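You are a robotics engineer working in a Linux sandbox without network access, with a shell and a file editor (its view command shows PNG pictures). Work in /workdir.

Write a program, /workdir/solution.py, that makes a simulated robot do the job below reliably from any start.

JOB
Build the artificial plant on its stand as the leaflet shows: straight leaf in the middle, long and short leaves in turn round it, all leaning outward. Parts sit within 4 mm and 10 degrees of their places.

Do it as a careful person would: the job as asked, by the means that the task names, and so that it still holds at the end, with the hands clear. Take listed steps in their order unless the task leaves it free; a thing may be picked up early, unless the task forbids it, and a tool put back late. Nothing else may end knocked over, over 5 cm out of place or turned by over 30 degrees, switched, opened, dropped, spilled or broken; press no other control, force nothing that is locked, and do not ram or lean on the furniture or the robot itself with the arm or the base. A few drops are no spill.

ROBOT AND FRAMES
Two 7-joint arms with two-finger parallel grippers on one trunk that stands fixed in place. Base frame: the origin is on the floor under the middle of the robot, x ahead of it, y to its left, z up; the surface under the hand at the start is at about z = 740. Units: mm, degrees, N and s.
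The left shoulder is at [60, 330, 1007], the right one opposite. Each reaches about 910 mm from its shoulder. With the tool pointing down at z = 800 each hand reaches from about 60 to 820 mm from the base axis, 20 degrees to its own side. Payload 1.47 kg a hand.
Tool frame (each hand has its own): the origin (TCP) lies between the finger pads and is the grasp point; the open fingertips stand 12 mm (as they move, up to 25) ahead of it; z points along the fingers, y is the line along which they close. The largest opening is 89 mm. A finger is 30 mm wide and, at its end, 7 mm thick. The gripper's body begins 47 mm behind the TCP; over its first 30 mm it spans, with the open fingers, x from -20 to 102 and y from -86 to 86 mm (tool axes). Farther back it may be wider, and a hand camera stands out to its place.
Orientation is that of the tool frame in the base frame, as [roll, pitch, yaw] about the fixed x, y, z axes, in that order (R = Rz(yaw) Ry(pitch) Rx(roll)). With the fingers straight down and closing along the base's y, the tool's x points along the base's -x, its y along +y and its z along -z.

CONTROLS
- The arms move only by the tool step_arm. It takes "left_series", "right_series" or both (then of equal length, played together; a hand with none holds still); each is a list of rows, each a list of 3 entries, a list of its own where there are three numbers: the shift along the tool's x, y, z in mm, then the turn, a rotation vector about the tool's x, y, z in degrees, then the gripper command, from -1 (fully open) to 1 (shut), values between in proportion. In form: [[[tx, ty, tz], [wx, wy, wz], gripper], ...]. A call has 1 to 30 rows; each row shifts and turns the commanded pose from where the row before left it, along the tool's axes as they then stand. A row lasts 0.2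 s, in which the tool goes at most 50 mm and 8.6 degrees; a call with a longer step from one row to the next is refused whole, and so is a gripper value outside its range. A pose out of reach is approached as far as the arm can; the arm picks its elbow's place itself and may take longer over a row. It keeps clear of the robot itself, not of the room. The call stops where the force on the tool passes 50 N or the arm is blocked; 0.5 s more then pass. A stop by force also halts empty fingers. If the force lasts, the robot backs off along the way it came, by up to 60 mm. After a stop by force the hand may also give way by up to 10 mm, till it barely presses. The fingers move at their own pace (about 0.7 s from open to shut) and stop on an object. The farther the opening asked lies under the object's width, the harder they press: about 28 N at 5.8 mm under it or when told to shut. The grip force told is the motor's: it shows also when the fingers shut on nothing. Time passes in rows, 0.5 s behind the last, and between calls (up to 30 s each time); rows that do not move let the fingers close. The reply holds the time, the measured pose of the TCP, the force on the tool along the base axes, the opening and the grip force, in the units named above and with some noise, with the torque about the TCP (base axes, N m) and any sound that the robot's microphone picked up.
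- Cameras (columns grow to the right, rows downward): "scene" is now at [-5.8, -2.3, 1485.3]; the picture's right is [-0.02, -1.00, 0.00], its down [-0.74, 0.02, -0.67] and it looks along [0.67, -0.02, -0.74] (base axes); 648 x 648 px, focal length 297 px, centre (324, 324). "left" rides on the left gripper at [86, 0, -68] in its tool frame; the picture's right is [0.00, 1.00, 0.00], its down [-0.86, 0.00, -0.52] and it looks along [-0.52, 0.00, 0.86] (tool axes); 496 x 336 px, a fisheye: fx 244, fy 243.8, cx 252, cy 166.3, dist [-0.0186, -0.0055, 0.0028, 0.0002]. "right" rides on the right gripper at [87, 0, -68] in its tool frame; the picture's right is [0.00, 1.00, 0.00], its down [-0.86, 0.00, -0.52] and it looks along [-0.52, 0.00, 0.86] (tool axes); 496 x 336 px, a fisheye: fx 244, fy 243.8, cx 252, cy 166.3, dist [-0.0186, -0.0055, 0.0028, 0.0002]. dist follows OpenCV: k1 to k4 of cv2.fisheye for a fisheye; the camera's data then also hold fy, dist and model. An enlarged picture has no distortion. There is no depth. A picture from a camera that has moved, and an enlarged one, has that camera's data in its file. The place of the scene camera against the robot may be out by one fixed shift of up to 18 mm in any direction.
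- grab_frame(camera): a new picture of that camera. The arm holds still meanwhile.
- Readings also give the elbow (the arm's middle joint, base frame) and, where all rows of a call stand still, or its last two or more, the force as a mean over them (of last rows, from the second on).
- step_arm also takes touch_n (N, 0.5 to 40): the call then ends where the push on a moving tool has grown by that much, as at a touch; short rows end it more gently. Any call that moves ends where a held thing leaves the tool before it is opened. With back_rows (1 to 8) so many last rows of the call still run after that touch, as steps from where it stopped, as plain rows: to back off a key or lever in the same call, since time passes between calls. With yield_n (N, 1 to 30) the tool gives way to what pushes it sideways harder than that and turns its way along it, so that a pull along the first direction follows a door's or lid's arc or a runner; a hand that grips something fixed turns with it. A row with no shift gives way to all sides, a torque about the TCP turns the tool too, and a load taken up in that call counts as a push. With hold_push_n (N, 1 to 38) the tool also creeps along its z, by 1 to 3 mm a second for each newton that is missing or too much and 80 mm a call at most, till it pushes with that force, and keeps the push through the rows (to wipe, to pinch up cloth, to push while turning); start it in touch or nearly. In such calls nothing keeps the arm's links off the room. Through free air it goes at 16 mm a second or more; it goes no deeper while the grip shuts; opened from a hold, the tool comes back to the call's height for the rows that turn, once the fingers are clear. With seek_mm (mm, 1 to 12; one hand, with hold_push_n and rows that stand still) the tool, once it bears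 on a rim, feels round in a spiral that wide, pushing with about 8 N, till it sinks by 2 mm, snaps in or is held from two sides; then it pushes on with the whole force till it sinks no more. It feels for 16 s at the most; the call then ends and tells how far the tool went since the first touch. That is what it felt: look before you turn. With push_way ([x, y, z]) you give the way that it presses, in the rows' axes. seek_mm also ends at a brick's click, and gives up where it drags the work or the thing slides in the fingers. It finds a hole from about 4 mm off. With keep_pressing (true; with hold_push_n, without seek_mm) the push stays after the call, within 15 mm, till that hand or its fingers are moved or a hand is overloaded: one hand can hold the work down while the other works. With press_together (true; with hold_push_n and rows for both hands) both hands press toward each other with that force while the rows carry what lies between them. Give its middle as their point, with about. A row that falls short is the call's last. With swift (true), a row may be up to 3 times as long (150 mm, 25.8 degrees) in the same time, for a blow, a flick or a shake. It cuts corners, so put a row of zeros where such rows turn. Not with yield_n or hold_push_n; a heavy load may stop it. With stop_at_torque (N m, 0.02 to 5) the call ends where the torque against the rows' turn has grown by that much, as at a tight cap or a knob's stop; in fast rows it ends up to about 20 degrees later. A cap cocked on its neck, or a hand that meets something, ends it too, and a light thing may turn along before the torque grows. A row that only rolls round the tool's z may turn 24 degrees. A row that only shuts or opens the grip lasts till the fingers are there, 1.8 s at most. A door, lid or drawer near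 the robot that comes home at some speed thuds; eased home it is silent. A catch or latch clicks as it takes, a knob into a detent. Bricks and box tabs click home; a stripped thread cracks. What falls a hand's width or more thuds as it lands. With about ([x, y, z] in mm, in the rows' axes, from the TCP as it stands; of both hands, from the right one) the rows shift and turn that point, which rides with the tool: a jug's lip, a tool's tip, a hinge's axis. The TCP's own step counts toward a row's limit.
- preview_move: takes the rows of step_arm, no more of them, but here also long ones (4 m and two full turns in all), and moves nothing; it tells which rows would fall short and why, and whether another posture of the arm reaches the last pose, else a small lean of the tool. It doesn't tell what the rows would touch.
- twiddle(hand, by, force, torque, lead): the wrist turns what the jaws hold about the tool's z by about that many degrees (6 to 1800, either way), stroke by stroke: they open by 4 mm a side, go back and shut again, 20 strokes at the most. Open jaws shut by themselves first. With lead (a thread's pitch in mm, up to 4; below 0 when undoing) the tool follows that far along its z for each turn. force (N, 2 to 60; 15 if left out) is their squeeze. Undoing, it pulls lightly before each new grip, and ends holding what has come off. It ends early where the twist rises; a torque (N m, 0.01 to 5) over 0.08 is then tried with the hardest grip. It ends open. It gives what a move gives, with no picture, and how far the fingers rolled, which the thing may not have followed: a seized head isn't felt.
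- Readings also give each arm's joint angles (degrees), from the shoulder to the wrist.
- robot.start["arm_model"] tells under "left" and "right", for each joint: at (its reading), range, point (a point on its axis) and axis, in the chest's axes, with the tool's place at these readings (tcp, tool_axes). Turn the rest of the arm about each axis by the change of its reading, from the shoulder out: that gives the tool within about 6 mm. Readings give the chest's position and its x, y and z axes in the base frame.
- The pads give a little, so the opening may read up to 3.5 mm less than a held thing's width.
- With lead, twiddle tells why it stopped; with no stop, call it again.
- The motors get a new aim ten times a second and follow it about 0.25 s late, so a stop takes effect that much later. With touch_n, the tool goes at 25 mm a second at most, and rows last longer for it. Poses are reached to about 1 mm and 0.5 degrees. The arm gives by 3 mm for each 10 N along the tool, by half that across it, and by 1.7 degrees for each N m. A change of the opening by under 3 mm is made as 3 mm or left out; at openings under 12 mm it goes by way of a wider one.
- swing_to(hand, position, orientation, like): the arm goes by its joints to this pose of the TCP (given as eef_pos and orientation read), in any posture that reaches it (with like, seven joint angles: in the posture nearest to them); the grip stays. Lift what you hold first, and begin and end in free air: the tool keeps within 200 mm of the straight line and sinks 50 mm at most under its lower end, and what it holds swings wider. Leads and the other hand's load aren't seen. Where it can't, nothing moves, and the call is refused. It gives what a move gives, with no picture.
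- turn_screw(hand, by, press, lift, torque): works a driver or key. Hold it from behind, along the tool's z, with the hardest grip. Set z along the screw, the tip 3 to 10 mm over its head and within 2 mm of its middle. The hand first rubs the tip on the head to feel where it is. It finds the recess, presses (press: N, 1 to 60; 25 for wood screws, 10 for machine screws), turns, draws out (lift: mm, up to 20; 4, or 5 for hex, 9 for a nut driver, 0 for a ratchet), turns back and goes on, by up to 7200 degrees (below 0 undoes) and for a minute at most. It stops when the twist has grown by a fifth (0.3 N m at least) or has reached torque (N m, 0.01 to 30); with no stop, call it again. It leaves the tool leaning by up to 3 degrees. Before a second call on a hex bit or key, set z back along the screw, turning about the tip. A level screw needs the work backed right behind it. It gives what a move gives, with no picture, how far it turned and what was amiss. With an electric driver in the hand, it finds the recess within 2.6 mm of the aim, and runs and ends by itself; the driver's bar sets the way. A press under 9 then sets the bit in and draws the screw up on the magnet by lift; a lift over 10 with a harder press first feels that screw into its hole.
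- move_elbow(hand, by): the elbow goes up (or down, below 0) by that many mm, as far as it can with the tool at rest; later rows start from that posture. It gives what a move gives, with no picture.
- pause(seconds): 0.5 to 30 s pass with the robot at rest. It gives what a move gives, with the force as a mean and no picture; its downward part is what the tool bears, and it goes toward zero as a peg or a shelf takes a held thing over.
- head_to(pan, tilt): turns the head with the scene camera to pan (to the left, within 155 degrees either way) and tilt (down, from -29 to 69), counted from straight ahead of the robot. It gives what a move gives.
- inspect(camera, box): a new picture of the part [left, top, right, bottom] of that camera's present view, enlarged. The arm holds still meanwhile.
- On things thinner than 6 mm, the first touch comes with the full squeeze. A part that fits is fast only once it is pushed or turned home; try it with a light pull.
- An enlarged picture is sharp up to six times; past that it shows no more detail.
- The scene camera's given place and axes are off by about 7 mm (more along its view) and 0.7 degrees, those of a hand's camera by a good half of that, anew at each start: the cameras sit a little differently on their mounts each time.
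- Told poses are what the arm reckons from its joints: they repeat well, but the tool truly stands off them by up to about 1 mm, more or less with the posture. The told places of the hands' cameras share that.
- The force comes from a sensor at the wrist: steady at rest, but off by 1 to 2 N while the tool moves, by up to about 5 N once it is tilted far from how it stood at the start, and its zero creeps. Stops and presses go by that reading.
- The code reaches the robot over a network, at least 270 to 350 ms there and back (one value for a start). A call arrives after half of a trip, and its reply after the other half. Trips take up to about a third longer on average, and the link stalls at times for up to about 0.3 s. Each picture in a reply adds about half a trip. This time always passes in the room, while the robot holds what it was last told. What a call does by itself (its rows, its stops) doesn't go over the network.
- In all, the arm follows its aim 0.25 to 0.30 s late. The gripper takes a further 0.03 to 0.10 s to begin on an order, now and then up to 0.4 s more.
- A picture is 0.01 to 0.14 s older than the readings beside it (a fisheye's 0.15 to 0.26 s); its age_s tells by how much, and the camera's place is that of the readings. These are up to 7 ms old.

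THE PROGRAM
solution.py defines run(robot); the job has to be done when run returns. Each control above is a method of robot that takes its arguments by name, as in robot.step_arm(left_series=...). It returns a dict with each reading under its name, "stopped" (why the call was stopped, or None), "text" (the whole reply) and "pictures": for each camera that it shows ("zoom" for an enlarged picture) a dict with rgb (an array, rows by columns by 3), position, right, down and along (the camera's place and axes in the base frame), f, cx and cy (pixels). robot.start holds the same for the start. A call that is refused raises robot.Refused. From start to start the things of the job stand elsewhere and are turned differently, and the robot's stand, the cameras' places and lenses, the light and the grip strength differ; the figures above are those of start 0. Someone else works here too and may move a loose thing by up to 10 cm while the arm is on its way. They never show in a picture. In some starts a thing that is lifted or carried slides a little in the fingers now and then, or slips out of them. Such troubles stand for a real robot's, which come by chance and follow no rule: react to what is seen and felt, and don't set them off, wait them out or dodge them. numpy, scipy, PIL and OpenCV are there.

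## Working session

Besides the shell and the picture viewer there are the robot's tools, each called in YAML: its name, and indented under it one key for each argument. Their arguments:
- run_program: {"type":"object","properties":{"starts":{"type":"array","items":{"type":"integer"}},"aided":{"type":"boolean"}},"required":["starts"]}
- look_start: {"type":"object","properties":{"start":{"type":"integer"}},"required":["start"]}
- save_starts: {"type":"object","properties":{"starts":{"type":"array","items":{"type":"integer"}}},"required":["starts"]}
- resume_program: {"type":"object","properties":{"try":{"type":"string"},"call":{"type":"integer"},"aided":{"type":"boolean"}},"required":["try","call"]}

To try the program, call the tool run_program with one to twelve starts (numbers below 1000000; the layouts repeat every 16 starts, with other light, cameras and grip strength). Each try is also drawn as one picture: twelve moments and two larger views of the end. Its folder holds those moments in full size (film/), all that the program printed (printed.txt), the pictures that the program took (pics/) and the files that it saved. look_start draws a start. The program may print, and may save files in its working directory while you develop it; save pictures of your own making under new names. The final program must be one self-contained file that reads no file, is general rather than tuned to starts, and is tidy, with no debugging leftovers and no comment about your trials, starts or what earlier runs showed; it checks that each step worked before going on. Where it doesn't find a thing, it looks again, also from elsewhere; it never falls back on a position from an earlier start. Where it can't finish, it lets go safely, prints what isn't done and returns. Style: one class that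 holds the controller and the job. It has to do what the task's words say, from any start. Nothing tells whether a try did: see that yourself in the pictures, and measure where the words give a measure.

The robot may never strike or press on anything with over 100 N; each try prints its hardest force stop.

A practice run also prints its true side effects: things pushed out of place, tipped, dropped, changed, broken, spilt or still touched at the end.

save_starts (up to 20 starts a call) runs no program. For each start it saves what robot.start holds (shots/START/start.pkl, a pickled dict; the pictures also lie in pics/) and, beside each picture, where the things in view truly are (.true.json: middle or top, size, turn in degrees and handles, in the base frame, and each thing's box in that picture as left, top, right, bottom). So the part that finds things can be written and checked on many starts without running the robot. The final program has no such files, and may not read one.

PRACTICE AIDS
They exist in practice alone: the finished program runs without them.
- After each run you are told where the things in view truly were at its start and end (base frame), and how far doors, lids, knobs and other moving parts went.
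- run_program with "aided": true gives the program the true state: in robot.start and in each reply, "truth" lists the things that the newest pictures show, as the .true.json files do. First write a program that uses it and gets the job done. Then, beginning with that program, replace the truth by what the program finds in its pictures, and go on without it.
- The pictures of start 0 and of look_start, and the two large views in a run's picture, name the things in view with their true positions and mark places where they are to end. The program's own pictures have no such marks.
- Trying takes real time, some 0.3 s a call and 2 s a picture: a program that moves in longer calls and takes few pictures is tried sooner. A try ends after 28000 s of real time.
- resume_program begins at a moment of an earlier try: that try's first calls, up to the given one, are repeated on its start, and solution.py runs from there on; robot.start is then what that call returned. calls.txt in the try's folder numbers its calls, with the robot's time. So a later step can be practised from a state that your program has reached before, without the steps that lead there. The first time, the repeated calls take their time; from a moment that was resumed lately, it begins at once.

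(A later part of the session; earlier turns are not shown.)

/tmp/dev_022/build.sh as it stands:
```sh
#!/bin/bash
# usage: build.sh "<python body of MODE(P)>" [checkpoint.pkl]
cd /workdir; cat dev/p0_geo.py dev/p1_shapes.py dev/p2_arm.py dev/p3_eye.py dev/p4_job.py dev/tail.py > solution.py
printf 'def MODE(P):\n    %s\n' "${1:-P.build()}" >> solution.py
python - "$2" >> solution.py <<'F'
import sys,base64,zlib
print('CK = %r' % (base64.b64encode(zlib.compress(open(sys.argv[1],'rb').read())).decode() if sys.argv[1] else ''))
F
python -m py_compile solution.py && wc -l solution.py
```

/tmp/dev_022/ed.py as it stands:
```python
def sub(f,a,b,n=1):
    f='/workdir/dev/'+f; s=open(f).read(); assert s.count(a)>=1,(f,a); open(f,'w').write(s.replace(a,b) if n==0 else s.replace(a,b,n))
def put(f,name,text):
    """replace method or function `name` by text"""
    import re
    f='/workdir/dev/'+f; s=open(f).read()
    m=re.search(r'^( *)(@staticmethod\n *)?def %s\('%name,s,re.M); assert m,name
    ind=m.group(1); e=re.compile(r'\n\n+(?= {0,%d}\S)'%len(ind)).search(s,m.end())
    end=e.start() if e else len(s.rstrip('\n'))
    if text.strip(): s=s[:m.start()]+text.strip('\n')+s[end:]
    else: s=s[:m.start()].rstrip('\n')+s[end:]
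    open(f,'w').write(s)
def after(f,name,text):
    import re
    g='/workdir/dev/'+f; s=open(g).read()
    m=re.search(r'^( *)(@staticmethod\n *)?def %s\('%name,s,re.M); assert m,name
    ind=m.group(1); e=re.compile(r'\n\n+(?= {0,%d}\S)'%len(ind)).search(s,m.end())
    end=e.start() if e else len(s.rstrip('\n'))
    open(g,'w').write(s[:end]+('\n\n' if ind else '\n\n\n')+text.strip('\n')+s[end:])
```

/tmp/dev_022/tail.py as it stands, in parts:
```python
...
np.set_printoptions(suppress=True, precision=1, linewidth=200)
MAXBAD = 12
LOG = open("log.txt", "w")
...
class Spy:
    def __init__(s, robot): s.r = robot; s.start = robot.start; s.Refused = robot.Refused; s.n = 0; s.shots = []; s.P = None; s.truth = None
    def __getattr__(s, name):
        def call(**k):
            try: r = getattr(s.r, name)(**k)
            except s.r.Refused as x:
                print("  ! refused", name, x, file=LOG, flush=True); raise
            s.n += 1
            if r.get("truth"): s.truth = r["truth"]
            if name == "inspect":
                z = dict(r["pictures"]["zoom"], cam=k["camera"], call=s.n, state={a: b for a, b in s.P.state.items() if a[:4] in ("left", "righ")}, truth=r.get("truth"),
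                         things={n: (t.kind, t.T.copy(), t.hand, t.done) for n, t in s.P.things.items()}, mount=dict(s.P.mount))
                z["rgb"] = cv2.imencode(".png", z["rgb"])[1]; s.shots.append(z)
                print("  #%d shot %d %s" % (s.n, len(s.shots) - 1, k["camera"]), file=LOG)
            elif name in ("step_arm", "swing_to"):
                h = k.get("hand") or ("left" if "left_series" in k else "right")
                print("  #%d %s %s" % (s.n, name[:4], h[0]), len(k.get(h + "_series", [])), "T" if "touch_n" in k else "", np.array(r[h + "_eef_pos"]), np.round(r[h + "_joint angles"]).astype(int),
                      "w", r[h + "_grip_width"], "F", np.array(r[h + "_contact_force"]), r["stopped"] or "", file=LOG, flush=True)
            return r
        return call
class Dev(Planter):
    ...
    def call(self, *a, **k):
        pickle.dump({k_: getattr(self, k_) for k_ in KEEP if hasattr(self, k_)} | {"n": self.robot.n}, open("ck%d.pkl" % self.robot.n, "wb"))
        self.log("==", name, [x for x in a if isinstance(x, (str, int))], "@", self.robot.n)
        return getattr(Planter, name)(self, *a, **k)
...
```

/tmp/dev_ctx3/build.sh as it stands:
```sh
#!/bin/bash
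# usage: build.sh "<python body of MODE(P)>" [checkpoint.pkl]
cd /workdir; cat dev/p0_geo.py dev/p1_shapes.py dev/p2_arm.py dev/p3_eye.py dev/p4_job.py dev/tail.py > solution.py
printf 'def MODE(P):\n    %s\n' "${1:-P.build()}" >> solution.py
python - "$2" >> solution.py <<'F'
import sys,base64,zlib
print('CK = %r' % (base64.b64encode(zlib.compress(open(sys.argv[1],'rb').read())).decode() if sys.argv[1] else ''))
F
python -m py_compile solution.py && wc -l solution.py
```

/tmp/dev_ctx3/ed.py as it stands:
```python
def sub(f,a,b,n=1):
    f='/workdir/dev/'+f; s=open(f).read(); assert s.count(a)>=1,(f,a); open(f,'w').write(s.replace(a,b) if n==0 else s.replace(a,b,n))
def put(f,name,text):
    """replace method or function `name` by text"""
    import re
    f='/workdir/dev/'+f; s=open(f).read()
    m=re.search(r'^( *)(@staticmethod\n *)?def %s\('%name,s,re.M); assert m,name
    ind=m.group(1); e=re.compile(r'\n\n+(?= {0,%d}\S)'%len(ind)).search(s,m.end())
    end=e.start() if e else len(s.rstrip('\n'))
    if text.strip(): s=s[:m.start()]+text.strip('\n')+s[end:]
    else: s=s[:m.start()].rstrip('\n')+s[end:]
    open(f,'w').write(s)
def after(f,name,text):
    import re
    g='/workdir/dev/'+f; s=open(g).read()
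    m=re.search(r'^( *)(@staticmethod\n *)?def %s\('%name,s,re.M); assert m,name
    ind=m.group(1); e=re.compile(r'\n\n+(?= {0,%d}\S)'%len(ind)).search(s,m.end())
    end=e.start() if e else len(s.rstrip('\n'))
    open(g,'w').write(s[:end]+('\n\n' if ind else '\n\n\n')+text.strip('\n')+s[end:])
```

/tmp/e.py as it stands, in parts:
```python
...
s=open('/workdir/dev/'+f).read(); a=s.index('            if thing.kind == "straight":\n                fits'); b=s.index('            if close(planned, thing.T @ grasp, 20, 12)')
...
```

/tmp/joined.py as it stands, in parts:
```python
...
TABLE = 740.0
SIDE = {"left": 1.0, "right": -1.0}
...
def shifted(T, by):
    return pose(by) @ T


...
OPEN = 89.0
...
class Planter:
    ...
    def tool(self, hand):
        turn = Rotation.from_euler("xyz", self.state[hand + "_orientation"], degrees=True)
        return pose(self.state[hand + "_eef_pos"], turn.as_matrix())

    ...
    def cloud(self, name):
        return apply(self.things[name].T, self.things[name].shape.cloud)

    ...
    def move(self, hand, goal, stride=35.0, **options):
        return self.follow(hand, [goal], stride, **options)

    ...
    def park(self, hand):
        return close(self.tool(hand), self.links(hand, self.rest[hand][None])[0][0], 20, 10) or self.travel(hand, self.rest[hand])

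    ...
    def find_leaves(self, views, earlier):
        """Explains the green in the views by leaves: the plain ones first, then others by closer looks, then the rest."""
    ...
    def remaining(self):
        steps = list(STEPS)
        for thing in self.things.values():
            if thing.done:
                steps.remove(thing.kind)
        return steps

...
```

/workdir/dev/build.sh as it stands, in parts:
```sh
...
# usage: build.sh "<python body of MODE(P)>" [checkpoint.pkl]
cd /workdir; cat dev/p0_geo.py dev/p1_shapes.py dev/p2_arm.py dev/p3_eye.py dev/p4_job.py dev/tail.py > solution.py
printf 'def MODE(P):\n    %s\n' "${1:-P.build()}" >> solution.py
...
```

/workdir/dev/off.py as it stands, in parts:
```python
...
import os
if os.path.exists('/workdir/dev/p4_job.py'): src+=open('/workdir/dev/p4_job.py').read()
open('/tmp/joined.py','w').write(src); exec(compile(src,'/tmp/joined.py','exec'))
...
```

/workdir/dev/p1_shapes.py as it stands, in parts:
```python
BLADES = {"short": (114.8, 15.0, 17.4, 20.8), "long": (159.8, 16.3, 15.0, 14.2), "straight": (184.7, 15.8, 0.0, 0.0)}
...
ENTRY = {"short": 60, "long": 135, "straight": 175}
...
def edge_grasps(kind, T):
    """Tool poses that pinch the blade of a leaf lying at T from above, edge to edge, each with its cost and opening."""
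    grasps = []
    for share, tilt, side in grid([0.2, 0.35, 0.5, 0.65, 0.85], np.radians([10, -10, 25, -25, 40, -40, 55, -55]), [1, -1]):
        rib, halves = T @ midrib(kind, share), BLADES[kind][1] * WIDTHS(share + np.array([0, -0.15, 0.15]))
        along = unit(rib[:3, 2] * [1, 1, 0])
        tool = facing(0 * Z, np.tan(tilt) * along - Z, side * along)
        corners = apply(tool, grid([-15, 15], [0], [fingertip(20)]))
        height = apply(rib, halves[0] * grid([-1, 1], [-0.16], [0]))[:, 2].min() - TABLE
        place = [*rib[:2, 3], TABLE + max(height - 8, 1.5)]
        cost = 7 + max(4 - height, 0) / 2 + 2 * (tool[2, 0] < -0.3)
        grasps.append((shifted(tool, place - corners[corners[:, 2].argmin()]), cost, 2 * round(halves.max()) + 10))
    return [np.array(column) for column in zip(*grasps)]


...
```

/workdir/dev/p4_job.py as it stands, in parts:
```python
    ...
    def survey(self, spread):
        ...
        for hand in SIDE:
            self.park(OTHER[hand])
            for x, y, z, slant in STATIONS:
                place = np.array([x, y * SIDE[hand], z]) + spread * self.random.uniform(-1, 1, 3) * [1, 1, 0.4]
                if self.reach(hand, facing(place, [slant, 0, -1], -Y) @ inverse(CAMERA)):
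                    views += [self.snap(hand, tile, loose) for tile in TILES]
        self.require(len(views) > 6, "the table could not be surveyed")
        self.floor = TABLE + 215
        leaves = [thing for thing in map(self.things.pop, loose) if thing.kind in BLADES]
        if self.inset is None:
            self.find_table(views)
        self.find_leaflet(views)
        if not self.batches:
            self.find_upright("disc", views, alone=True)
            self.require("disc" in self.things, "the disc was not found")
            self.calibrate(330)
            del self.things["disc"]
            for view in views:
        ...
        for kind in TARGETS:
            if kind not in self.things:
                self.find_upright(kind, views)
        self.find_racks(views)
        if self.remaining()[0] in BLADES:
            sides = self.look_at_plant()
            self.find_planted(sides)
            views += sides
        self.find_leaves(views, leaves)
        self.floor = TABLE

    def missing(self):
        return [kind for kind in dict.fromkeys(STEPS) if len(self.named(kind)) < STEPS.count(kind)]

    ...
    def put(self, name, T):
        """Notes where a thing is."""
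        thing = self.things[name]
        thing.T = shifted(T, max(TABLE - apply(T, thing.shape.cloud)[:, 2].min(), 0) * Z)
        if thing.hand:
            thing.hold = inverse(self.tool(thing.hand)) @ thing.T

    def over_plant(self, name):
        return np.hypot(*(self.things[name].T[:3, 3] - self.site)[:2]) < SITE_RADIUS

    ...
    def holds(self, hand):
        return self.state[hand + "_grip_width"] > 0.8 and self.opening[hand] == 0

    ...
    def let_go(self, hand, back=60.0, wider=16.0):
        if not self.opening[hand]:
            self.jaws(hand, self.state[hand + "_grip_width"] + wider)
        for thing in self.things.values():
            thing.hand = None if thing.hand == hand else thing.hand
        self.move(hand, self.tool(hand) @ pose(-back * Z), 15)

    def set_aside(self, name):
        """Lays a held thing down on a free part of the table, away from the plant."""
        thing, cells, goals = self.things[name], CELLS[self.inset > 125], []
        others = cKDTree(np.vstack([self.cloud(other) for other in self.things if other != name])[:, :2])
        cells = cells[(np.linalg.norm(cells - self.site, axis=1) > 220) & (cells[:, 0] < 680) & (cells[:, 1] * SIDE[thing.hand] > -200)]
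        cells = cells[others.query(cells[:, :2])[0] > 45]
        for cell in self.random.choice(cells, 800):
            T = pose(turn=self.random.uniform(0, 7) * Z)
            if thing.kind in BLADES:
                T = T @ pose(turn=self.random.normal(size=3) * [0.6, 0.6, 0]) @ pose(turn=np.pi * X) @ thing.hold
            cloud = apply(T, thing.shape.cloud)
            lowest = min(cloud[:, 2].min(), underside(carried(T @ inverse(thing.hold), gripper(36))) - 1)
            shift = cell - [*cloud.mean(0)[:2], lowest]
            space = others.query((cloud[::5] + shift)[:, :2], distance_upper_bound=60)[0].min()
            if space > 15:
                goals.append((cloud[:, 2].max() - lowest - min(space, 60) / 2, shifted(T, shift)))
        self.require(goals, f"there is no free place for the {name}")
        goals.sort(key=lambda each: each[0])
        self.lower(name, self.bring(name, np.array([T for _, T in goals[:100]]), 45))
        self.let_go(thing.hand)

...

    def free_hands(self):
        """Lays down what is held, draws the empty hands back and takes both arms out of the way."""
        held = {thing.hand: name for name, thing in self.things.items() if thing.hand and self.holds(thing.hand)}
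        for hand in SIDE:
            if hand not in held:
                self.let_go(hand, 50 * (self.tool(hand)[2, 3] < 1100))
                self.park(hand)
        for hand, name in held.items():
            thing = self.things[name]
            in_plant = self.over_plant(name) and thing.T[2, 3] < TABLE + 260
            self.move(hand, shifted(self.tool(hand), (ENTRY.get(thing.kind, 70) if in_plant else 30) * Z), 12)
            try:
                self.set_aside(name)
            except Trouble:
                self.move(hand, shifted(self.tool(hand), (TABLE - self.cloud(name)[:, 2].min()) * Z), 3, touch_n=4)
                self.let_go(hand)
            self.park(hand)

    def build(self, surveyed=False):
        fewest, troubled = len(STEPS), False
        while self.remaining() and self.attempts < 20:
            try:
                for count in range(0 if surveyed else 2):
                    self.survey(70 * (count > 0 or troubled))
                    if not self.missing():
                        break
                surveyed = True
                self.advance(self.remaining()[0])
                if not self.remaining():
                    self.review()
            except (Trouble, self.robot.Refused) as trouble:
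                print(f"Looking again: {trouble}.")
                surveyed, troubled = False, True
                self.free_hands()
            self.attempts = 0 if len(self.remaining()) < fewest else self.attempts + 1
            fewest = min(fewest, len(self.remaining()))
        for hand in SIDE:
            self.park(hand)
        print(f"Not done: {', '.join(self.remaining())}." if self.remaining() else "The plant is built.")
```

```bash
cd /workdir; for s in 0 4 6 14; do dev/lg 025_start$s | grep "^EDGE\|^WIDTH\|^LANDED\|^TROUBLE\|^grasp\|Error" | sed -e 's/^grasp [a-z]* leaf [0-9] \([^]]*\]\).*/\1/' | awk '/^EDGE/{printf "\n"} {printf "%s ; ", $0}' | grep -v None; done | cut -c6-260
```

```text
long leaf 1 [ 693.1 -442.3 750. ] [ 0.2 -0.1 1. ] [ 0.9 -0.3 -0.2] [ -0. 28.4 150.3] ; right 8.91 edges 38 [ 0.4 -0.1 -0.9] ; WIDTH 20.80 ; LANDED [-11.7 -3.6 -9. ] 37.09 ; 
short leaf 2 [711.7 311.7 751.8] [-0.3 -0.1 0.9] [-0.9 -0.2 -0.3] [-0. 9.1 46.5] ; left 7.83 edges 38 [-0.2 -0. -1. ] ; TROUBLE the fingers missed the short leaf 2 @ 106 ; 
short leaf 3 [536.2 25.8 752. ] [-0.3 0. 0.9] [-0.9 0. -0.3] [ -0. 33.9 113.6] ; right 7.93 edges 36 [-0.2 0. -1. ] ; WIDTH 17.60 ; LANDED [-0.5 -0.9 8.3] 15.13 ; 
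long leaf 2 [ 719.6 -314.9 750.9] [-0.5 0.2 -0.8] [-0.5 -0.9 0.1] [-3.3 14.5 77.7] ; right 7.36 edges 42 [-0.1 -0.1 -1. ] ; WIDTH 4.80 ; LANDED [-27.1 -6.8 0.6] 65.96 ; 
long leaf 3 [ 685.1 -302.1 750.1] [0.1 0.2 1. ] [ 0.4 0.9 -0.2] [ 0. 25.4 152.2] ; right 8.09 edges 38 [ 0.1 0.2 -1. ] ; WIDTH 20.00 ; LANDED [ 2.1 -0.8 8.2] 23.35 ; 

straight leaf 1 [ 576.6 -233.4 748.5] [-0.2 0. -1. ] [ 0.1 -1. -0. ] [ 0.7 -2.7 85.9] ; right 7.49 edges 42 [ 0. -0.4 -0.9] ; WIDTH 30.00 ; LANDED [-11.3 -6.4 -17.3] 40.95 ; 
long leaf 2 [ 668.1 -397.3 750.2] [0.2 0.1 1. ] [ 0.7 0.7 -0.2] [ 0. 5.9 56.1] ; right 8.00 edges 40 [ 0.1 0.1 -1. ] ; WIDTH 27.30 ; TROUBLE the long leaf 2 slipped out @ 112 ; 
short leaf 1 [708.5 428.8 751.7] [-0.1 -0.3 0.9] [-0.4 -0.9 -0.3] [ 0.1 33.2 113.8] ; left 7.83 edges 36 [-0.1 -0.2 -1. ] ; WIDTH 18.70 ; LANDED [-11.3 5.3 -6.8] 40.14 ; 
long leaf 3 [541.5 -4.4 750.1] [ 0.2 -0.1 1. ] [ 0.9 -0.5 -0.2] [ 0. 5.9 56.1] ; right 7.99 edges 40 [ 0.2 -0.1 -1. ] ; TROUBLE the long leaf 3 slipped out @ 154 ; 
short leaf 2 [632.1 553.1 751.8] [ 0.3 -0.1 0.9] [ 0.9 -0.2 -0.3] [ 0. 33.6 113.7] ; left 7.69 edges 36 [ 0.2 -0. -1. ] ; WIDTH 19.50 ; LANDED [-0.7 -8.3 -1.3] 18.18 ; 

straight leaf 1 [ 534. -532.3 747.9] [-0.2 0.1 -1. ] [ 0.5 0.9 -0. ] [ 0.5 2.3 31.9] ; right 7.51 edges 40 [-0.1 -0.2 -1. ] ; WIDTH 24.80 ; LANDED [-0.7 10.8 -9.7] 56.48 ; 
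long leaf 1 [ 580. -362.1 750.1] [ 0.2 -0.5 -0.8] [-0.9 -0.5 0.1] [ 3.5 11.3 55.5] ; right 7.31 edges 40 [-0.1 -0.1 -1. ] ; WIDTH 4.40 ; LANDED [ 5.2 -15.5 -6.5] 41.98 ; 
long leaf 2 [ 692. -261.2 748.2] [-0.5 -0.2 -0.8] [-0.6 0.8 0.1] [ 2.9 10.3 55.5] ; right 7.47 edges 40 [-0.1 0.1 -1. ] ; WIDTH 4.40 ; LANDED [14. 9.3 -1.7] 128.87 ; 
short leaf 3 [795.5 240.1 751.8] [-0.3 0.1 0.9] [-0.9 0.3 -0.3] [ 0. 33.7 113.7] ; left 7.78 edges 36 [-0.2 0.1 -1. ] ; WIDTH 18.40 ; LANDED [0.4 2.1 8. ] 19.57 ; 

long leaf 1 [759.7 8. 751. ] [ 0. -0.2 1. ] [ 0.2 -1. -0.2] [ 0.1 11.6 51.4] ; left 8.68 edges 40 [ 0.1 -0.6 -0.8] ; WIDTH 26.00 ; LANDED [ -4.9 3.7 -22.6] 30.26 ; 
short leaf 1 [625.4 342. 751.8] [0.2 0.3 0.9] [ 0.6 0.7 -0.3] [-0. 23.6 86. ] ; left 7.69 edges 36 [-0.1 -0.1 -1. ] ; TROUBLE the fingers missed the short leaf 1 @ 130 ; 
long leaf 2 [ 443.4 -259.6 750.1] [ 0.2 -0.1 1. ] [ 1. -0. -0.2] [ 0.2 8.8 54.3] ; left 8.28 edges 40 [ 0.4 -0. -0.9] ; WIDTH 26.00 ; TROUBLE the long leaf 2 was not brought to its place @ 150 ; 
straight leaf 1 [ 585.9 -290.7 751.7] [-0.3 0.2 -0.9] [-0.4 -0.9 -0.1] [-0.8 2.1 87.3] ; right 7.60 edges 42 [-0.1 -0.2 -1. ] ; WIDTH 5.30 ; LANDED [-19. 24.6 -14.3] 62.60 ; TROUBLE the long leaf 3 is not where it was thought to be @ 196 ; 
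```

```bash
cd /workdir; export OMP_NUM_THREADS=1 OPENBLAS_NUM_THREADS=1; python - <<'E'
exec(open('dev/ed.py').read())
sub('p1_shapes.py','cost = 7 + max(4 - height, 0) / 2 + 2 * (tool[2, 0] < -0.3)','on_its_back, camera_low = T[2, 1] > 0.7, tool[2, 0] < -0.3\n        cost = 7 + max(4 - height, 0) / 2 + 2 * (on_its_back and share < 0.8) + 2 * camera_low')
sub('p4_job.py','''        leaves = [thing for thing in map(self.things.pop, loose) if thing.kind in BLADES]
''','''        forgotten = [self.things.pop(name) for name in loose if name != "leaflet"]
''')
sub('p4_job.py','self.find_leaves(views, leaves)\n        self.floor','self.find_leaves(views, [thing for thing in forgotten if thing.kind in BLADES])\n        self.floor')
sub('p4_job.py','''        for cell in self.random.choice(cells, 800):''','''        for cell in self.random.permutation(cells)[:800]:''')
put('p4_job.py','free_hands','''
    def free_hands(self):
        """Lays down what is held, draws the empty hands back and takes both arms out of the way."""
        held = {thing.hand: name for name, thing in self.things.items() if thing.hand and self.holds(thing.hand)}
        for hand in SIDE:
            if hand not in held:
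                self.let_go(hand, 50 * (self.tool(hand)[2, 3] < 1100))
                self.park(hand)
        for hand, name in held.items():
            thing = self.things[name]
            in_plant = self.over_plant(name) and thing.T[2, 3] < TABLE + 260
            self.move(hand, shifted(self.tool(hand), (ENTRY.get(thing.kind, 70) if in_plant else 30) * Z), 12)
            try:
                self.set_aside(name)
            except Trouble:
                if self.holds(hand):
                    self.move(hand, shifted(self.tool(hand), (TABLE - self.cloud(name)[:, 2].min()) * Z), 3, touch_n=4)
                self.let_go(hand)
            self.park(hand)
''')
sub('p4_job.py','''                    if not self.missing():''','''                    if "leaflet" in self.things and not self.missing():''')
E
cat /tmp/synth2.txt
```

```text
24 | 6 | edges 9.0 straight leaf 1 [ 970. -551.][-0.9  0.3] | 9s
25 | 8 | edges 8.6 short leaf 3 [798.  21.][-0.2 -0.9] | long leaf 3 [ 826. -291.][-0. -1.] push collar 8.7 | 30s
26 | 13 | edges 9.5 straight leaf 1 [ 906. -236.][-0.6 -0.8] | 7s
28 | 10 | short leaf 2 [902. 448.][-0.5  0.8] push collar 1.2 | 17s
30 | 1 | short leaf 1 [913. 281.][-0.4  0.9] push push collar 5.8 | 41s
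34 | 1 | short leaf 3 [861. 292.][0.3 0.9] push collar 1.6 | 19s
36 | 6 | edges 7.9 long leaf 2 [ 898. -342.][-1.  -0.2] | 9s
37 | 2 | edges 8.6 straight leaf 1 [ 943. -498.][-0.9  0.4] | 11s
39 | 15 | edges 12.1 short leaf 1 [950. 451.][-0.8 -0.6] | 12s
40 | 8 | 10s
42 | 1 | straight leaf 1 [ 827. -470.][0.3 0.9] push push collar 1.8 | 16s
45 | 14 | edges 8.4 short leaf 1 [955. 394.][-0.9 -0.2] | 12s
46 | 8 | short leaf 3 [949. 237.][-0.6  0.8] push push push collar 8.5 | 61s
47 | 1 | edges 10.8 short leaf 2 [895. 352.][-0.6 -0.7] | 10s
```

```bash
cd /workdir; export OMP_NUM_THREADS=1 OPENBLAS_NUM_THREADS=1; python - <<'E'
exec(open('dev/ed.py').read())
sub('tail.py','''        def call(**k):
            try: r = getattr(s.r, name)(**k)
''','''        def call(**k):
            cut = name == "step_arm" and s.chaos and s.spoil(k)
            try:
                r = getattr(s.r, name)(**k)
                if cut:
                    s.n += 1; r = s.r.step_arm(**{cut + "_series": [[[0, 0, 0], [0, 0, 0], 1]]}); r["stopped"] = "CHAOS the held thing left the tool"
''')
sub('tail.py','''    def __getattr__(s, name):''','''    chaos = None
    def spoil(s, k):
        h = "left" if "left_series" in k else "right"; rows = k[h + "_series"]
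        held = [n for n, t in s.P.things.items() if t.hand == h]
        if not held or s.P.opening[h]: s.count[h] = None; return
        if s.count.get(h) is None:
            kind = s.P.things[held[0]].kind; key = (kind, s.P.remaining().count(kind))
            s.count[h] = int(s.rng.integers(3, 40)) if key not in s.hit and s.rng.random() < s.chaos.get(kind, s.chaos["leaf"]) else 9999
            if s.count[h] < 99: s.hit.add(key)
        s.count[h] -= len(rows)
        if s.count[h] < 0 and "touch_n" not in k:
            at = max(len(rows) + s.count[h], 0); w = s.P.state[h + "_grip_width"] + 22
            rows = [list(r) for r in rows[:at + 2]] + [[[0, 0, 0], [0, 0, 0], 1]] * 3
            k[h + "_series"] = [[a, b, g if i < at else 1 - 2 * w / OPEN] for i, (a, b, g) in enumerate(rows)][:30]
            s.count[h] = 9999; return h
    def start_chaos(s, **p):
        s.chaos = p; s.count = {}; s.hit = set(); s.rng = np.random.default_rng(int(s.start["pictures"]["scene"]["rgb"].sum()))
    def __getattr__(s, name):''')
sub('tail.py','MAXBAD = 12','MAXBAD = 25')
E
dev/build.sh "P.robot.start_chaos(stand=.6, pot=.8, weight=.7, disc=.7, leaf=.25); P.build()"
```

```text
1731 solution.py
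```

run_program:
  starts: [1,5,7,9,11,12]

```text
start 1: the program ran to its end; ended at 1928 s after 812 calls; force stops 0; side effects: none; picture: runs/026_start1/film.png
truly, at the start (base frame, mm): three-legged plant stand middle [647.0, 0.0, 774.0], turned -90.0 degrees; clay pot middle [494.0, 178.0, 789.0], turned -73.0 degrees; cement weight middle [424.0, 344.0, 766.0], turned 175.0 degrees; pebble disc middle [526.0, -216.0, 761.0], turned 160.0 degrees; long leaf middle [726.0, -113.0, 748.0], turned 81.0 degrees; short leaf middle [671.0, 345.0, 751.0], turned -34.0 degrees; long leaf middle [596.0, -226.0, 760.0], turned -60.0 degrees; short leaf middle [811.0, 281.0, 751.0], turned 172.0 degrees; long leaf middle [494.0, -324.0, 746.0], turned -113.0 degrees; short leaf middle [778.0, 85.0, 751.0], turned -166.0 degrees; straight leaf middle [743.0, -429.0, 745.0], turned -89.0 degrees; short leaf rack middle [757.0, 261.0, 754.0], turned -99.0 degrees
truly, at the end (base frame, mm): three-legged plant stand middle [338.0, -5.0, 774.0], turned -70.0 degrees; clay pot middle [351.0, -3.0, 830.0], turned -72.0 degrees; cement weight middle [351.0, -3.0, 813.0], turned 162.0 degrees; pebble disc middle [351.0, -2.0, 864.0], turned -129.0 degrees; long leaf middle [393.0, -37.0, 936.0], turned 51.0 degrees; short leaf middle [306.0, 34.0, 914.0], turned -129.0 degrees; long leaf middle [299.0, -21.0, 936.0], turned -69.0 degrees; short leaf middle [342.0, -57.0, 914.0], turned -9.0 degrees; long leaf middle [360.0, 53.0, 936.0], turned 171.0 degrees; short leaf middle [405.0, 18.0, 914.0], turned 111.0 degrees; straight leaf middle [350.0, -2.0, 967.0], turned 171.0 degrees
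Looking again: the long leaf 2 slipped out.
Looking again: the long leaf 1 was not brought to its place.
Looking again: the long leaf 1 was not brought to the other hand.
The plant is built.

start 5: the program ran to its end; ended at 2664 s after 1103 calls; force stops 0; side effects: none; picture: runs/026_start5/film.png
truly, at the start (base frame, mm): three-legged plant stand middle [542.0, 65.0, 774.0], turned -161.0 degrees; clay pot middle [620.0, 240.0, 789.0], turned -90.0 degrees; cement weight middle [641.0, 380.0, 766.0], turned 157.0 degrees; pebble disc middle [482.0, -145.0, 761.0], turned -115.0 degrees; long leaf middle [714.0, -71.0, 748.0], turned 75.0 degrees; short leaf middle [408.0, 308.0, 751.0], turned -40.0 degrees; long leaf middle [796.0, -286.0, 748.0], turned 153.0 degrees; short leaf middle [775.0, 221.0, 814.0], turned 91.0 degrees; long leaf middle [681.0, -396.0, 748.0], turned 144.0 degrees; short leaf middle [755.0, 130.0, 761.0], turned 37.0 degrees; straight leaf middle [528.0, -370.0, 745.0], turned 118.0 degrees; short leaf rack middle [757.0, 221.0, 754.0], turned -89.0 degrees; long leaf rack middle [663.0, -231.0, 754.0], turned -94.0 degrees
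truly, at the end (base frame, mm): three-legged plant stand middle [343.0, 10.0, 774.0], turned -142.0 degrees; clay pot middle [351.0, -1.0, 830.0], turned 156.0 degrees; cement weight middle [351.0, -1.0, 813.0], turned 113.0 degrees; pebble disc middle [351.0, 0.0, 864.0], turned -83.0 degrees; long leaf middle [319.0, 43.0, 936.0], turned -143.0 degrees; short leaf middle [386.0, -47.0, 914.0], turned 37.0 degrees; long leaf middle [406.0, 6.0, 936.0], turned 97.0 degrees; short leaf middle [293.0, -7.0, 914.0], turned -83.0 degrees; long leaf middle [329.0, -51.0, 936.0], turned -23.0 degrees; short leaf middle [374.0, 53.0, 914.0], turned 157.0 degrees; straight leaf middle [352.0, 0.0, 967.0], turned -23.0 degrees
Looking again: the pot was not brought to its place.
Looking again: the weight slipped out.
Looking again: the short leaf 2 was not brought to the other hand.
Looking again: the long leaf 1 was not brought to its place.
Looking again: the long leaf 2 slipped out.
Looking again: the long leaf 2 was not brought to the other hand.
Looking again: the straight leaf 1 was not brought to its place.
The plant is built.

start 7: the program ran to its end; ended at 2549 s after 1088 calls; force stops 0; side effects: none; picture: runs/026_start7/film.png
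truly, at the start (base frame, mm): three-legged plant stand middle [709.0, 43.0, 774.0], turned 88.0 degrees; clay pot middle [488.0, 130.0, 789.0], turned -106.0 degrees; cement weight middle [541.0, 385.0, 766.0], turned -68.0 degrees; pebble disc middle [462.0, -66.0, 761.0], turned -77.0 degrees; long leaf middle [740.0, -188.0, 836.0], turned 90.0 degrees; short leaf middle [871.0, 377.0, 751.0], turned -178.0 degrees; long leaf middle [512.0, -275.0, 748.0], turned -26.0 degrees; short leaf middle [739.0, 201.0, 751.0], turned 148.0 degrees; long leaf middle [650.0, -382.0, 748.0], turned -173.0 degrees; short leaf middle [669.0, -211.0, 751.0], turned -15.0 degrees; straight leaf middle [758.0, -329.0, 770.0], turned 94.0 degrees; long leaf rack middle [725.0, -270.0, 754.0], turned -90.0 degrees
truly, at the end (base frame, mm): three-legged plant stand middle [363.0, 0.0, 774.0], turned 103.0 degrees; clay pot middle [350.0, -4.0, 830.0], turned -131.0 degrees; cement weight middle [350.0, -3.0, 813.0], turned -77.0 degrees; pebble disc middle [351.0, -3.0, 864.0], turned -17.0 degrees; long leaf middle [402.0, 9.0, 936.0], turned 103.0 degrees; short leaf middle [391.0, -45.0, 914.0], turned 43.0 degrees; long leaf middle [313.0, 38.0, 936.0], turned -137.0 degrees; short leaf middle [367.0, 53.0, 914.0], turned 163.0 degrees; long leaf middle [335.0, -56.0, 936.0], turned -17.0 degrees; short leaf middle [295.0, -16.0, 914.0], turned -77.0 degrees; straight leaf middle [351.0, -3.0, 967.0], turned -17.0 degrees
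Looking again: the disc was not found.
Looking again: the stand has moved.
Looking again: the stand was not brought to its place.
Looking again: the weight was not brought to its place.
Looking again: the disc was not brought to its place.
Looking again: the short leaf 2 was not brought to its place.
Looking again: the long leaf 1 was not brought to the other hand.
Looking again: the straight leaf 1 was not brought to the other hand.
The plant is built.

start 9: the program ran to its end; ended at 2328 s after 949 calls; force stops 0; side effects: none; picture: runs/026_start9/film.png
truly, at the start (base frame, mm): three-legged plant stand middle [528.0, 74.0, 774.0], turned 13.0 degrees; clay pot middle [544.0, 321.0, 789.0], turned -159.0 degrees; cement weight middle [590.0, 522.0, 766.0], turned -179.0 degrees; pebble disc middle [536.0, -115.0, 761.0], turned 2.0 degrees; long leaf middle [676.0, 77.0, 748.0], turned 164.0 degrees; short leaf middle [740.0, 523.0, 751.0], turned -74.0 degrees; long leaf middle [788.0, -126.0, 748.0], turned -11.0 degrees; short leaf middle [773.0, 335.0, 814.0], turned 90.0 degrees; long leaf middle [634.0, -266.0, 748.0], turned -144.0 degrees; short leaf middle [761.0, 123.0, 751.0], turned -47.0 degrees; straight leaf middle [654.0, -339.0, 745.0], turned -121.0 degrees
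truly, at the end (base frame, mm): three-legged plant stand middle [358.0, -9.0, 774.0], turned 33.0 degrees; clay pot middle [352.0, 2.0, 830.0], turned 178.0 degrees; cement weight middle [353.0, 4.0, 813.0], turned 139.0 degrees; pebble disc middle [352.0, 2.0, 864.0], turned 33.0 degrees; long leaf middle [296.0, -1.0, 936.0], turned -87.0 degrees; short leaf middle [319.0, 51.0, 914.0], turned -147.0 degrees; long leaf middle [382.0, -44.0, 936.0], turned 33.0 degrees; short leaf middle [325.0, -50.0, 914.0], turned -27.0 degrees; long leaf middle [377.0, 52.0, 936.0], turned 153.0 degrees; short leaf middle [410.0, 6.0, 914.0], turned 93.0 degrees; straight leaf middle [351.0, 2.0, 967.0], turned 153.0 degrees
Looking again: the pot was not brought to its place.
Looking again: the short leaf 3 was not brought to its place.
Looking again: the short leaf 3 was not brought to its place.
Looking again: the long leaf 1 was not brought to the other hand.
The plant is built.

start 11: the program ran to its end; ended at 3130 s after 1547 calls; force stops 0; side effects: none; picture: runs/026_start11/film.png
truly, at the start (base frame, mm): three-legged plant stand middle [647.0, 0.0, 774.0], turned -90.0 degrees; clay pot middle [561.0, 162.0, 789.0], turned 1.0 degrees; cement weight middle [474.0, 309.0, 766.0], turned 130.0 degrees; pebble disc middle [444.0, -78.0, 761.0], turned 77.0 degrees; long leaf middle [778.0, -152.0, 748.0], turned 17.0 degrees; short leaf middle [797.0, 361.0, 751.0], turned 87.0 degrees; long leaf middle [598.0, -226.0, 748.0], turned -8.0 degrees; short leaf middle [777.0, 244.0, 814.0], turned 99.0 degrees; long leaf middle [740.0, -298.0, 836.0], turned 90.0 degrees; short leaf middle [706.0, 204.0, 751.0], turned 3.0 degrees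; straight leaf middle [578.0, -372.0, 745.0], turned -59.0 degrees
truly, at the end (base frame, mm): three-legged plant stand middle [339.0, 5.0, 774.0], turned -110.0 degrees; clay pot middle [352.0, -1.0, 830.0], turned -4.0 degrees; cement weight middle [454.0, 126.0, 765.0], turned -135.0 degrees; pebble disc middle [620.0, 502.0, 761.0], turned 176.0 degrees; long leaf middle [778.0, -152.0, 748.0], turned 17.0 degrees; short leaf middle [797.0, 361.0, 751.0], turned 87.0 degrees; long leaf middle [598.0, -226.0, 748.0], turned -8.0 degrees; short leaf middle [777.0, 244.0, 814.0], turned 99.0 degrees; long leaf middle [740.0, -298.0, 836.0], turned 90.0 degrees; short leaf middle [706.0, 204.0, 751.0], turned 3.0 degrees; straight leaf middle [578.0, -372.0, 745.0], turned -59.0 degrees
Looking again: the pot was not brought to its place.
Looking again: the weight was not brought to its place.
Looking again: no weight was found.
Looking again: no weight was found.
Looking again: no weight was found.
Looking again: no weight was found.
Looking again: no weight was found.
Looking again: no weight was found.
Looking again: no weight was found.
Looking again: no weight was found.
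Looking again: no weight was found.
Looking again: no weight was found.
Looking again: no weight was found.
Looking again: no weight was found.
Looking again: no weight was found.
Looking again: no weight was found.
Looking again: no weight was found.
Looking again: no weight was found.
Looking again: no weight was found.
Looking again: no weight was found.
Looking again: no weight was found.
Not done: weight, disc, short, short, short, long, long, long, straight.

start 12: the program ran to its end; ended at 2502 s after 1033 calls; force stops 0; side effects: none; picture: runs/026_start12/film.png
truly, at the start (base frame, mm): three-legged plant stand middle [615.0, 10.0, 774.0], turned 38.0 degrees; clay pot middle [620.0, 190.0, 789.0], turned -90.0 degrees; cement weight middle [750.0, 436.0, 766.0], turned -111.0 degrees; pebble disc middle [445.0, -195.0, 761.0], turned 149.0 degrees; long leaf middle [651.0, -161.0, 748.0], turned -53.0 degrees; short leaf middle [582.0, 334.0, 751.0], turned -147.0 degrees; long leaf middle [672.0, -221.0, 749.0], turned 0.0 degrees; short leaf middle [855.0, 217.0, 814.0], turned 94.0 degrees; long leaf middle [614.0, -329.0, 748.0], turned 154.0 degrees; short leaf middle [859.0, 162.0, 814.0], turned 94.0 degrees; straight leaf middle [725.0, -353.0, 849.0], turned -90.0 degrees; long leaf rack middle [725.0, -270.0, 754.0], turned -90.0 degrees
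truly, at the end (base frame, mm): three-legged plant stand middle [354.0, -12.0, 774.0], turned 18.0 degrees; clay pot middle [351.0, 1.0, 830.0], turned -161.0 degrees; cement weight middle [352.0, 3.0, 813.0], turned 124.0 degrees; pebble disc middle [351.0, 2.0, 864.0], turned 139.0 degrees; long leaf middle [297.0, 12.0, 936.0], turned -101.0 degrees; short leaf middle [331.0, 57.0, 914.0], turned -161.0 degrees; long leaf middle [369.0, -50.0, 936.0], turned 19.0 degrees; short leaf middle [408.0, -9.0, 914.0], turned 79.0 degrees; long leaf middle [386.0, 44.0, 936.0], turned 139.0 degrees; short leaf middle [313.0, -41.0, 914.0], turned -41.0 degrees; straight leaf middle [351.0, 2.0, 967.0], turned 19.0 degrees
Looking again: the short leaf 2 was not brought to the other hand.
Looking again: the short leaf 3 was not brought to the other hand.
Looking again: the long leaf 2 was not brought to the other hand.
Looking again: the long leaf 1 was not brought to the other hand.
Looking again: the long leaf 1 was not brought to the other hand.
The plant is built.
```

```bash
cd /workdir; export OMP_NUM_THREADS=1 OPENBLAS_NUM_THREADS=1; grep -h -B3 CHAOS runs/026_*/log.txt | grep -c CHAOS; for d in runs/026_*; do awk -v d=$(basename $d) '/^grasp/{g=$2} /^==/{s=$2} /w 0.0/{ if (g~/pot|stand|weight|disc/ && !seen[g]++) print d, g, s, $1,$4,$5,$6,$7,$8,$9}' $d/log.txt; done | cut -c1-100; dev/sum 026_start11 0 330; tail -n +15 /tmp/synth2.txt; python dev/show.py 026_start11 $(dev/seg 026_start11 290 330 | grep "shot.*left" | awk '{print $3"r"}' | head -8 | paste -sd,) 330 4
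```

```text
24
026_start11 pot stack #123 9 [571. 123.9 930.3] [ -2
026_start11 weight stack #219 11 [399.8 64.3 988.5] [ 23
026_start5 pot stack #104 9 [391.5 -48.6 921.1] [ 19
026_start5 weight stack #230 4 [350. 0.1 947.8] [ 56
026_start7 stand advance #176 11 [407.8 -28.3 903.8] [ 20
026_start7 weight stack #292 14 [480.7 157.2 946.1] [ 3
026_start7 disc stack #382 13 [590.2 187.3 941.3] [ 6
026_start9 pot stack #109 10 [538.5 161. 941.3] [ 30
survey [0] @ 0 | grasp disc l 0.26 | set_aside [disc] @ 74 | grasp stand r 0.23 | grasp pot l 0.13 | TROUBLE the pot was not brought to its place @ 123 | survey [70] @ 127 | grasp pot l 0.13 | grasp weight l 0.78 | TROUBLE the weight was not brought to its place @ 219 | survey [70] @ 223 | survey [70] @ 254 | TROUBLE no weight was found @ 291 | survey [70] @ 295 | survey [70] @ 328 | 
50 | 12 | 6s
52 | 15 | straight leaf 1 [ 905. -246.][-0.3 -0.9] push collar 2.3 | 9s
54 | 4 | collar 8.1 short leaf 3 [907. 566.][-0.9  0.1] | 9s
55 | 15 | edges 7.9 long leaf 3 [ 813. -319.][-0.9 -0.3] | 8s
57 | 1 | short leaf 2 [944. 338.][-0.5 -0.8] push push push push edges 9.4 | edges 8.0 straight leaf 1 [ 946. -408.][-1.   0.2] | 135s
58 | 8 | collar 7.3 short leaf 3 [927. 345.][-0.9 -0.2] | 12s
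59 | 12 | short leaf 2 [918. 401.][ 0.1 -0.9] push push collar 1.2 | 31s
60 | 2 | straight leaf 1 [ 823. -341.][ 0. -1.] push collar 1.7 | 12s
61 | 6 | edges 8.4 short leaf 1 [942. 267.][-0.7  0.7] | 23s
63 | 7 | short leaf 3 [873. 444.][ 0.2 -0.9] push collar 1.3 | 17s
66 | 15 | collar 7.3 short leaf 1 [888. 425.][-0.7  0.6] | 10s
68 | 7 | edges 8.7 short leaf 1 [930. 438.][-0.6 -0.7] | 19s
70 | 10 | edges 7.8 straight leaf 1 [ 746. -252.][0.9 0.4] | 8s
71 | 15 | long leaf 2 [ 885. -315.][-0.3  0.9] push collar 2.5 | 16s
73 | 13 | straight leaf 1 [ 963. -195.][-0.5 -0.9] push edges 9.0 | 39s
75 | 10 | edges 8.0 short leaf 1 [904. 529.][-0.6 -0.7] | edges 9.4 straight leaf 1 [ 964. -267.][-0.8 -0.6] | 12s
76 | 9 | straight leaf 1 [ 816. -399.][-0.  1.] push collar 1.7 | 18s
78 | 11 | edges 9.1 short leaf 2 [973. 414.][-0.9 -0.4] | 14s
80 | 14 | 9s
82 | 11 | long leaf 2 [ 858. -412.][0.4 0.9] push collar 1.1 | 12s
85 | 11 | edges 7.7 short leaf 2 [704. 331.][-0.3 -0.9] | 7s
90 | 10 | collar 7.2 short leaf 2 [888. 470.][ 0.7 -0.6] | 23s
92 | 7 | edges 13.1 long leaf 1 [ 852. -293.][-0.6  0.8] | 19s
93 | 15 | straight leaf 1 [ 946. -441.][-0.4  0.9] push collar 2.2 | 17s
94 | 0 | edges 10.5 straight leaf 1 [ 941. -481.][-0.6  0.8] | 10s
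96 | 13 | edges 8.6 straight leaf 1 [ 957. -310.][-1.  -0.2] | 8s
97 | 2 | straight leaf 1 [ 853. -497.][0.2 1. ] push collar 1.9 | 12s
99 | 15 | short leaf 1 [881. 463.][-0.  -0.9] push collar 1.4 | straight leaf 1 [ 876. -300.][ 0.3 -0.9] push collar 1.1 | 26s
100 | 12 | short leaf 1 [788. 278.][-0.  -0.9] push collar 0.9 | 33s
101 | 4 | edges 9.2 short leaf 3 [961. 445.][-0.9 -0. ] | 18s
102 | 7 | straight leaf 1 [ 875. -381.][-0.3 -1. ] push collar 1.9 | 15s
103 | 8 | edges 9.6 straight leaf 1 [ 974. -520.][-1.   0.1] | 10s
106 | 8 | edges 9.1 straight leaf 1 [ 959. -461.][-0.6  0.8] | 12s
110 | 9 | straight leaf 1 [ 860. -192.][ 0.1 -1. ] push collar 1.9 | 22s
111 | 7 | edges 8.4 short leaf 2 [940. 400.][-0.8 -0.4] | straight leaf 1 [ 861. -475.][0.4 0.9] push collar 1.2 | 15s
112 | 3 | straight leaf 1 [ 872. -226.][ 0.3 -1. ] push collar 2.0 | 13s
119 | 6 | edges 8.4 short leaf 2 [862. 254.][-0.4  0.9] | straight leaf 1 [ 902. -481.][-0.6 -0.8] push collar 1.3 | 25s
120 | 5 | 10s
121 | 4 | edges 7.5 long leaf 3 [ 680. -271.][-0.1 -1. ] | 10s
127 | 8 | edges 8.3 short leaf 1 [841.  83.][-0.6 -0.7] | 11s
128 | 11 | edges 9.0 short leaf 3 [967. 394.][-0.8 -0.5] | edges 8.5 straight leaf 1 [ 992. -453.][-0.8  0.6] | 16s
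130 | 11 | 11s
131 | 7 | straight leaf 1 [ 887. -363.][ 0.2 -1. ] push collar 1.9 | 11s
138 | 10 | straight leaf 1 [ 904. -220.][-0.2 -1. ] push collar 1.1 | 14s
140 | 10 | 8s
146 | 14 | short leaf 3 [827. 391.][-0.2  0.9] push collar 0.8 | 18s
149 | 4 | straight leaf 1 [ 864. -275.][ 0. -1.] push collar 1.9 | 12s
150 | 8 | 10s
153 | 11 | short leaf 1 [878. 447.][ 0.3 -0.9] push collar 1.3 | edges 8.8 long leaf 3 [ 774. -301.][ 0.3 -0.9] | 28s
155 | 1 | edges 8.8 straight leaf 1 [ 967. -342.][-1.  -0.2] | 10s
156 | 15 | long leaf 2 [ 807. -120.][ 0. -1.] push push push push collar 1.6 | 151s
159 | 14 | short leaf 2 [889. 274.][0.  0.9] push collar 3.1 | 20s
160 | 0 | 6s
161 | 15 | short leaf 3 [903. 503.][0.  0.9] push push collar 1.2 | 43s
163 | 7 | edges 8.2 short leaf 2 [953. 353.][-0.9 -0.1] | 9s
164 | 8 | straight leaf 1 [ 865. -570.][0.8 0.6] push collar 1.8 | 17s
165 | 9 | short leaf 2 [858. 480.][ 0.5 -0.8] push collar 1.6 | 14s
167 | 12 | long leaf 2 [ 775. -288.][0.1 1. ] aside push collar 1.9 | 13s
```

View /tmp/s.png

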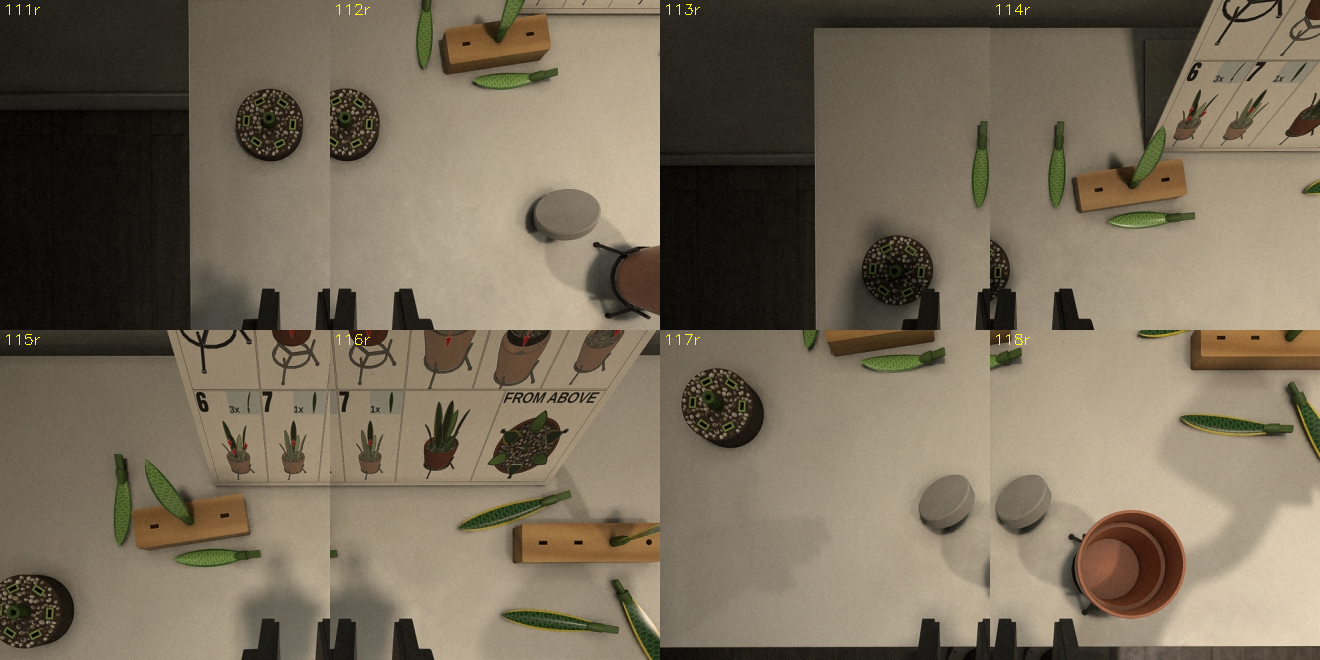

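```bash
cd /workdir; export OMP_NUM_THREADS=1 OPENBLAS_NUM_THREADS=1; dev/lg 026_start7 | head -24 | cut -c1-170; for d in runs/02[1-6]_*; do grep -m1 "^disc \[0" $d/log.txt | tr -d '[]' | awk '{m=0;s=0; for(i=2;i<=NF;i++){ if($i>m){s=m;m=$i} else if($i>s) s=$i}; printf "%.2f/%.2f ", m,s}'; done; echo; for k in pot weight stand; do echo -n "$k: "; for d in runs/02[1-6]_*; do grep -m1 "^$k \[0" $d/log.txt | tr -d '[]' | awk '{m=0;s=0; for(i=2;i<=NF;i++){ if($i>m){s=m;m=$i} else if($i>s) s=$i}; printf "%.2f/%.2f ", m,s}'; done; echo; done
```

```text
== survey [0] @ 0
leaflet 5.99
disc [0.24 0.22 0.05 0.07 0.10 0.11 0.07 0.07 0.09 0.06 0.11 0.08]
TROUBLE the disc was not found @ 36
== survey [70] @ 40
leaflet 6.04
disc [0.43 0.06 0.05 0.08 0.16 0.09 0.08 0.07 0.06 0.09 0.11 0.09]
calibrate 8 0.22 [462.6 -65.6 764.8] [ 0. -0. 57.3] [[[ 2. -1.3 -11.1] [-0. -0.1 -0. ]] [[-3.5 0.4 8.3] [-0.2 -0.5 -0.3]]]
leaflet 7.83
disc [0.59 0.06 0.06 0.06 0.06 0.10 0.05 0.07 0.06 0.03 0.02 0.06]
pot [0.68 0.05 0.03 0.03 0.00 0.03 0.01 0.02 0.02 0.01 0.02 0.03]
weight [0.10 0.08 0.11 0.07 0.06 0.07 0.09 0.07 0.08 0.55 0.09 0.10]
stand [0.45 0.07 0.06 0.13 0.14 0.14 0.05 0.05 0.07 0.05 0.16 0.12]
rack [171. 57.] [699.9 292.7 740. ] 77.21 0.41
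rack [ 59. 223.] [ 724.7 -269.6 740. ] 90.16 0.38
leaf 0.54 0 20057 2028 [ 655. -285. 753.] [-0.1 -1. -0. ] 5 short 0.27
leaf 0.54 0 18029 1938 [ 509. -272. 754.] [ 0.4 0.9 -0. ] 3 long 0.72
leaf 0.54 0 15305 2295 [ 745. -332. 768.] [ 1. 0.1 -0.3] 5 straight 0.66
leaf 0.54 0 9746 1502 [866. 374. 755.] [-0.1 -1. 0.1] 5 short 0.72
leaf 0.54 0 5920 1397 [735. 199. 754.] [ 0.6 0.8 -0. ] 5 short 0.67
leaf 0.54 0 4342 1018 [ 649. -401. 759.] [-0.2 1. 0.1] 5 long 0.71
leaf 0.54 0 2945 312 [ 678. -171. 749.] [-0.3 -0.9 -0.1] 5 short 0.67
leaf 0.54 0 2491 1282 [ 737. -189. 846.] [-0.2 -0. -1. ] 5 long 0.61
== advance [stand] @ 97
0.53/0.16 0.49/0.19 0.49/0.19 0.53/0.21 0.43/0.20 0.53/0.17 0.54/0.21 0.44/0.21 0.46/0.14 0.53/0.21 0.46/0.22 0.42/0.19 0.46/0.18 0.41/0.21 0.46/0.16 0.46/0.34 0.45/0.21 0.52/0.12 0.57/0.23 0.47/0.23 0.52/0.21 0.47/0.21 0.55/0.18 0.46/0.14 0.48/0.24 0.53/0.22 0.42/0.18 0.52/0.18 0.24/0.22 0.50/0.20 
pot: 0.51/0.04 0.62/0.06 0.67/0.05 0.67/0.04 0.74/0.04 0.61/0.06 0.69/0.08 0.58/0.04 0.66/0.04 0.78/0.06 0.65/0.04 0.63/0.05 0.59/0.06 0.76/0.04 0.60/0.06 0.57/0.06 0.65/0.07 0.67/0.05 0.67/0.06 0.72/0.05 0.64/0.05 0.61/0.05 0.64/0.05 0.63/0.08 0.70/0.05 0.67/0.04 0.69/0.08 0.68/0.06 0.68/0.05 0.63/0.06 
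weight: 0.46/0.13 0.59/0.14 0.55/0.15 0.56/0.14 0.51/0.12 0.49/0.14 0.54/0.13 0.49/0.13 0.53/0.10 0.57/0.12 0.46/0.12 0.51/0.14 0.55/0.14 0.52/0.12 0.45/0.15 0.51/0.17 0.60/0.13 0.56/0.13 0.60/0.15 0.52/0.10 0.48/0.19 0.57/0.13 0.55/0.15 0.46/0.13 0.52/0.12 0.55/0.11 0.43/0.16 0.41/0.11 0.55/0.11 0.49/0.13 
stand: 0.48/0.17 0.52/0.17 0.52/0.17 0.49/0.15 0.47/0.13 0.49/0.22 0.48/0.20 0.38/0.15 0.43/0.16 0.46/0.17 0.40/0.19 0.50/0.15 0.45/0.17 0.51/0.14 0.42/0.20 0.49/0.12 0.49/0.16 0.52/0.15 0.49/0.16 0.46/0.20 0.43/0.16 0.48/0.15 0.44/0.17 0.48/0.17 0.47/0.15 0.50/0.16 0.37/0.20 0.41/0.17 0.45/0.16 0.50/0.21 
```

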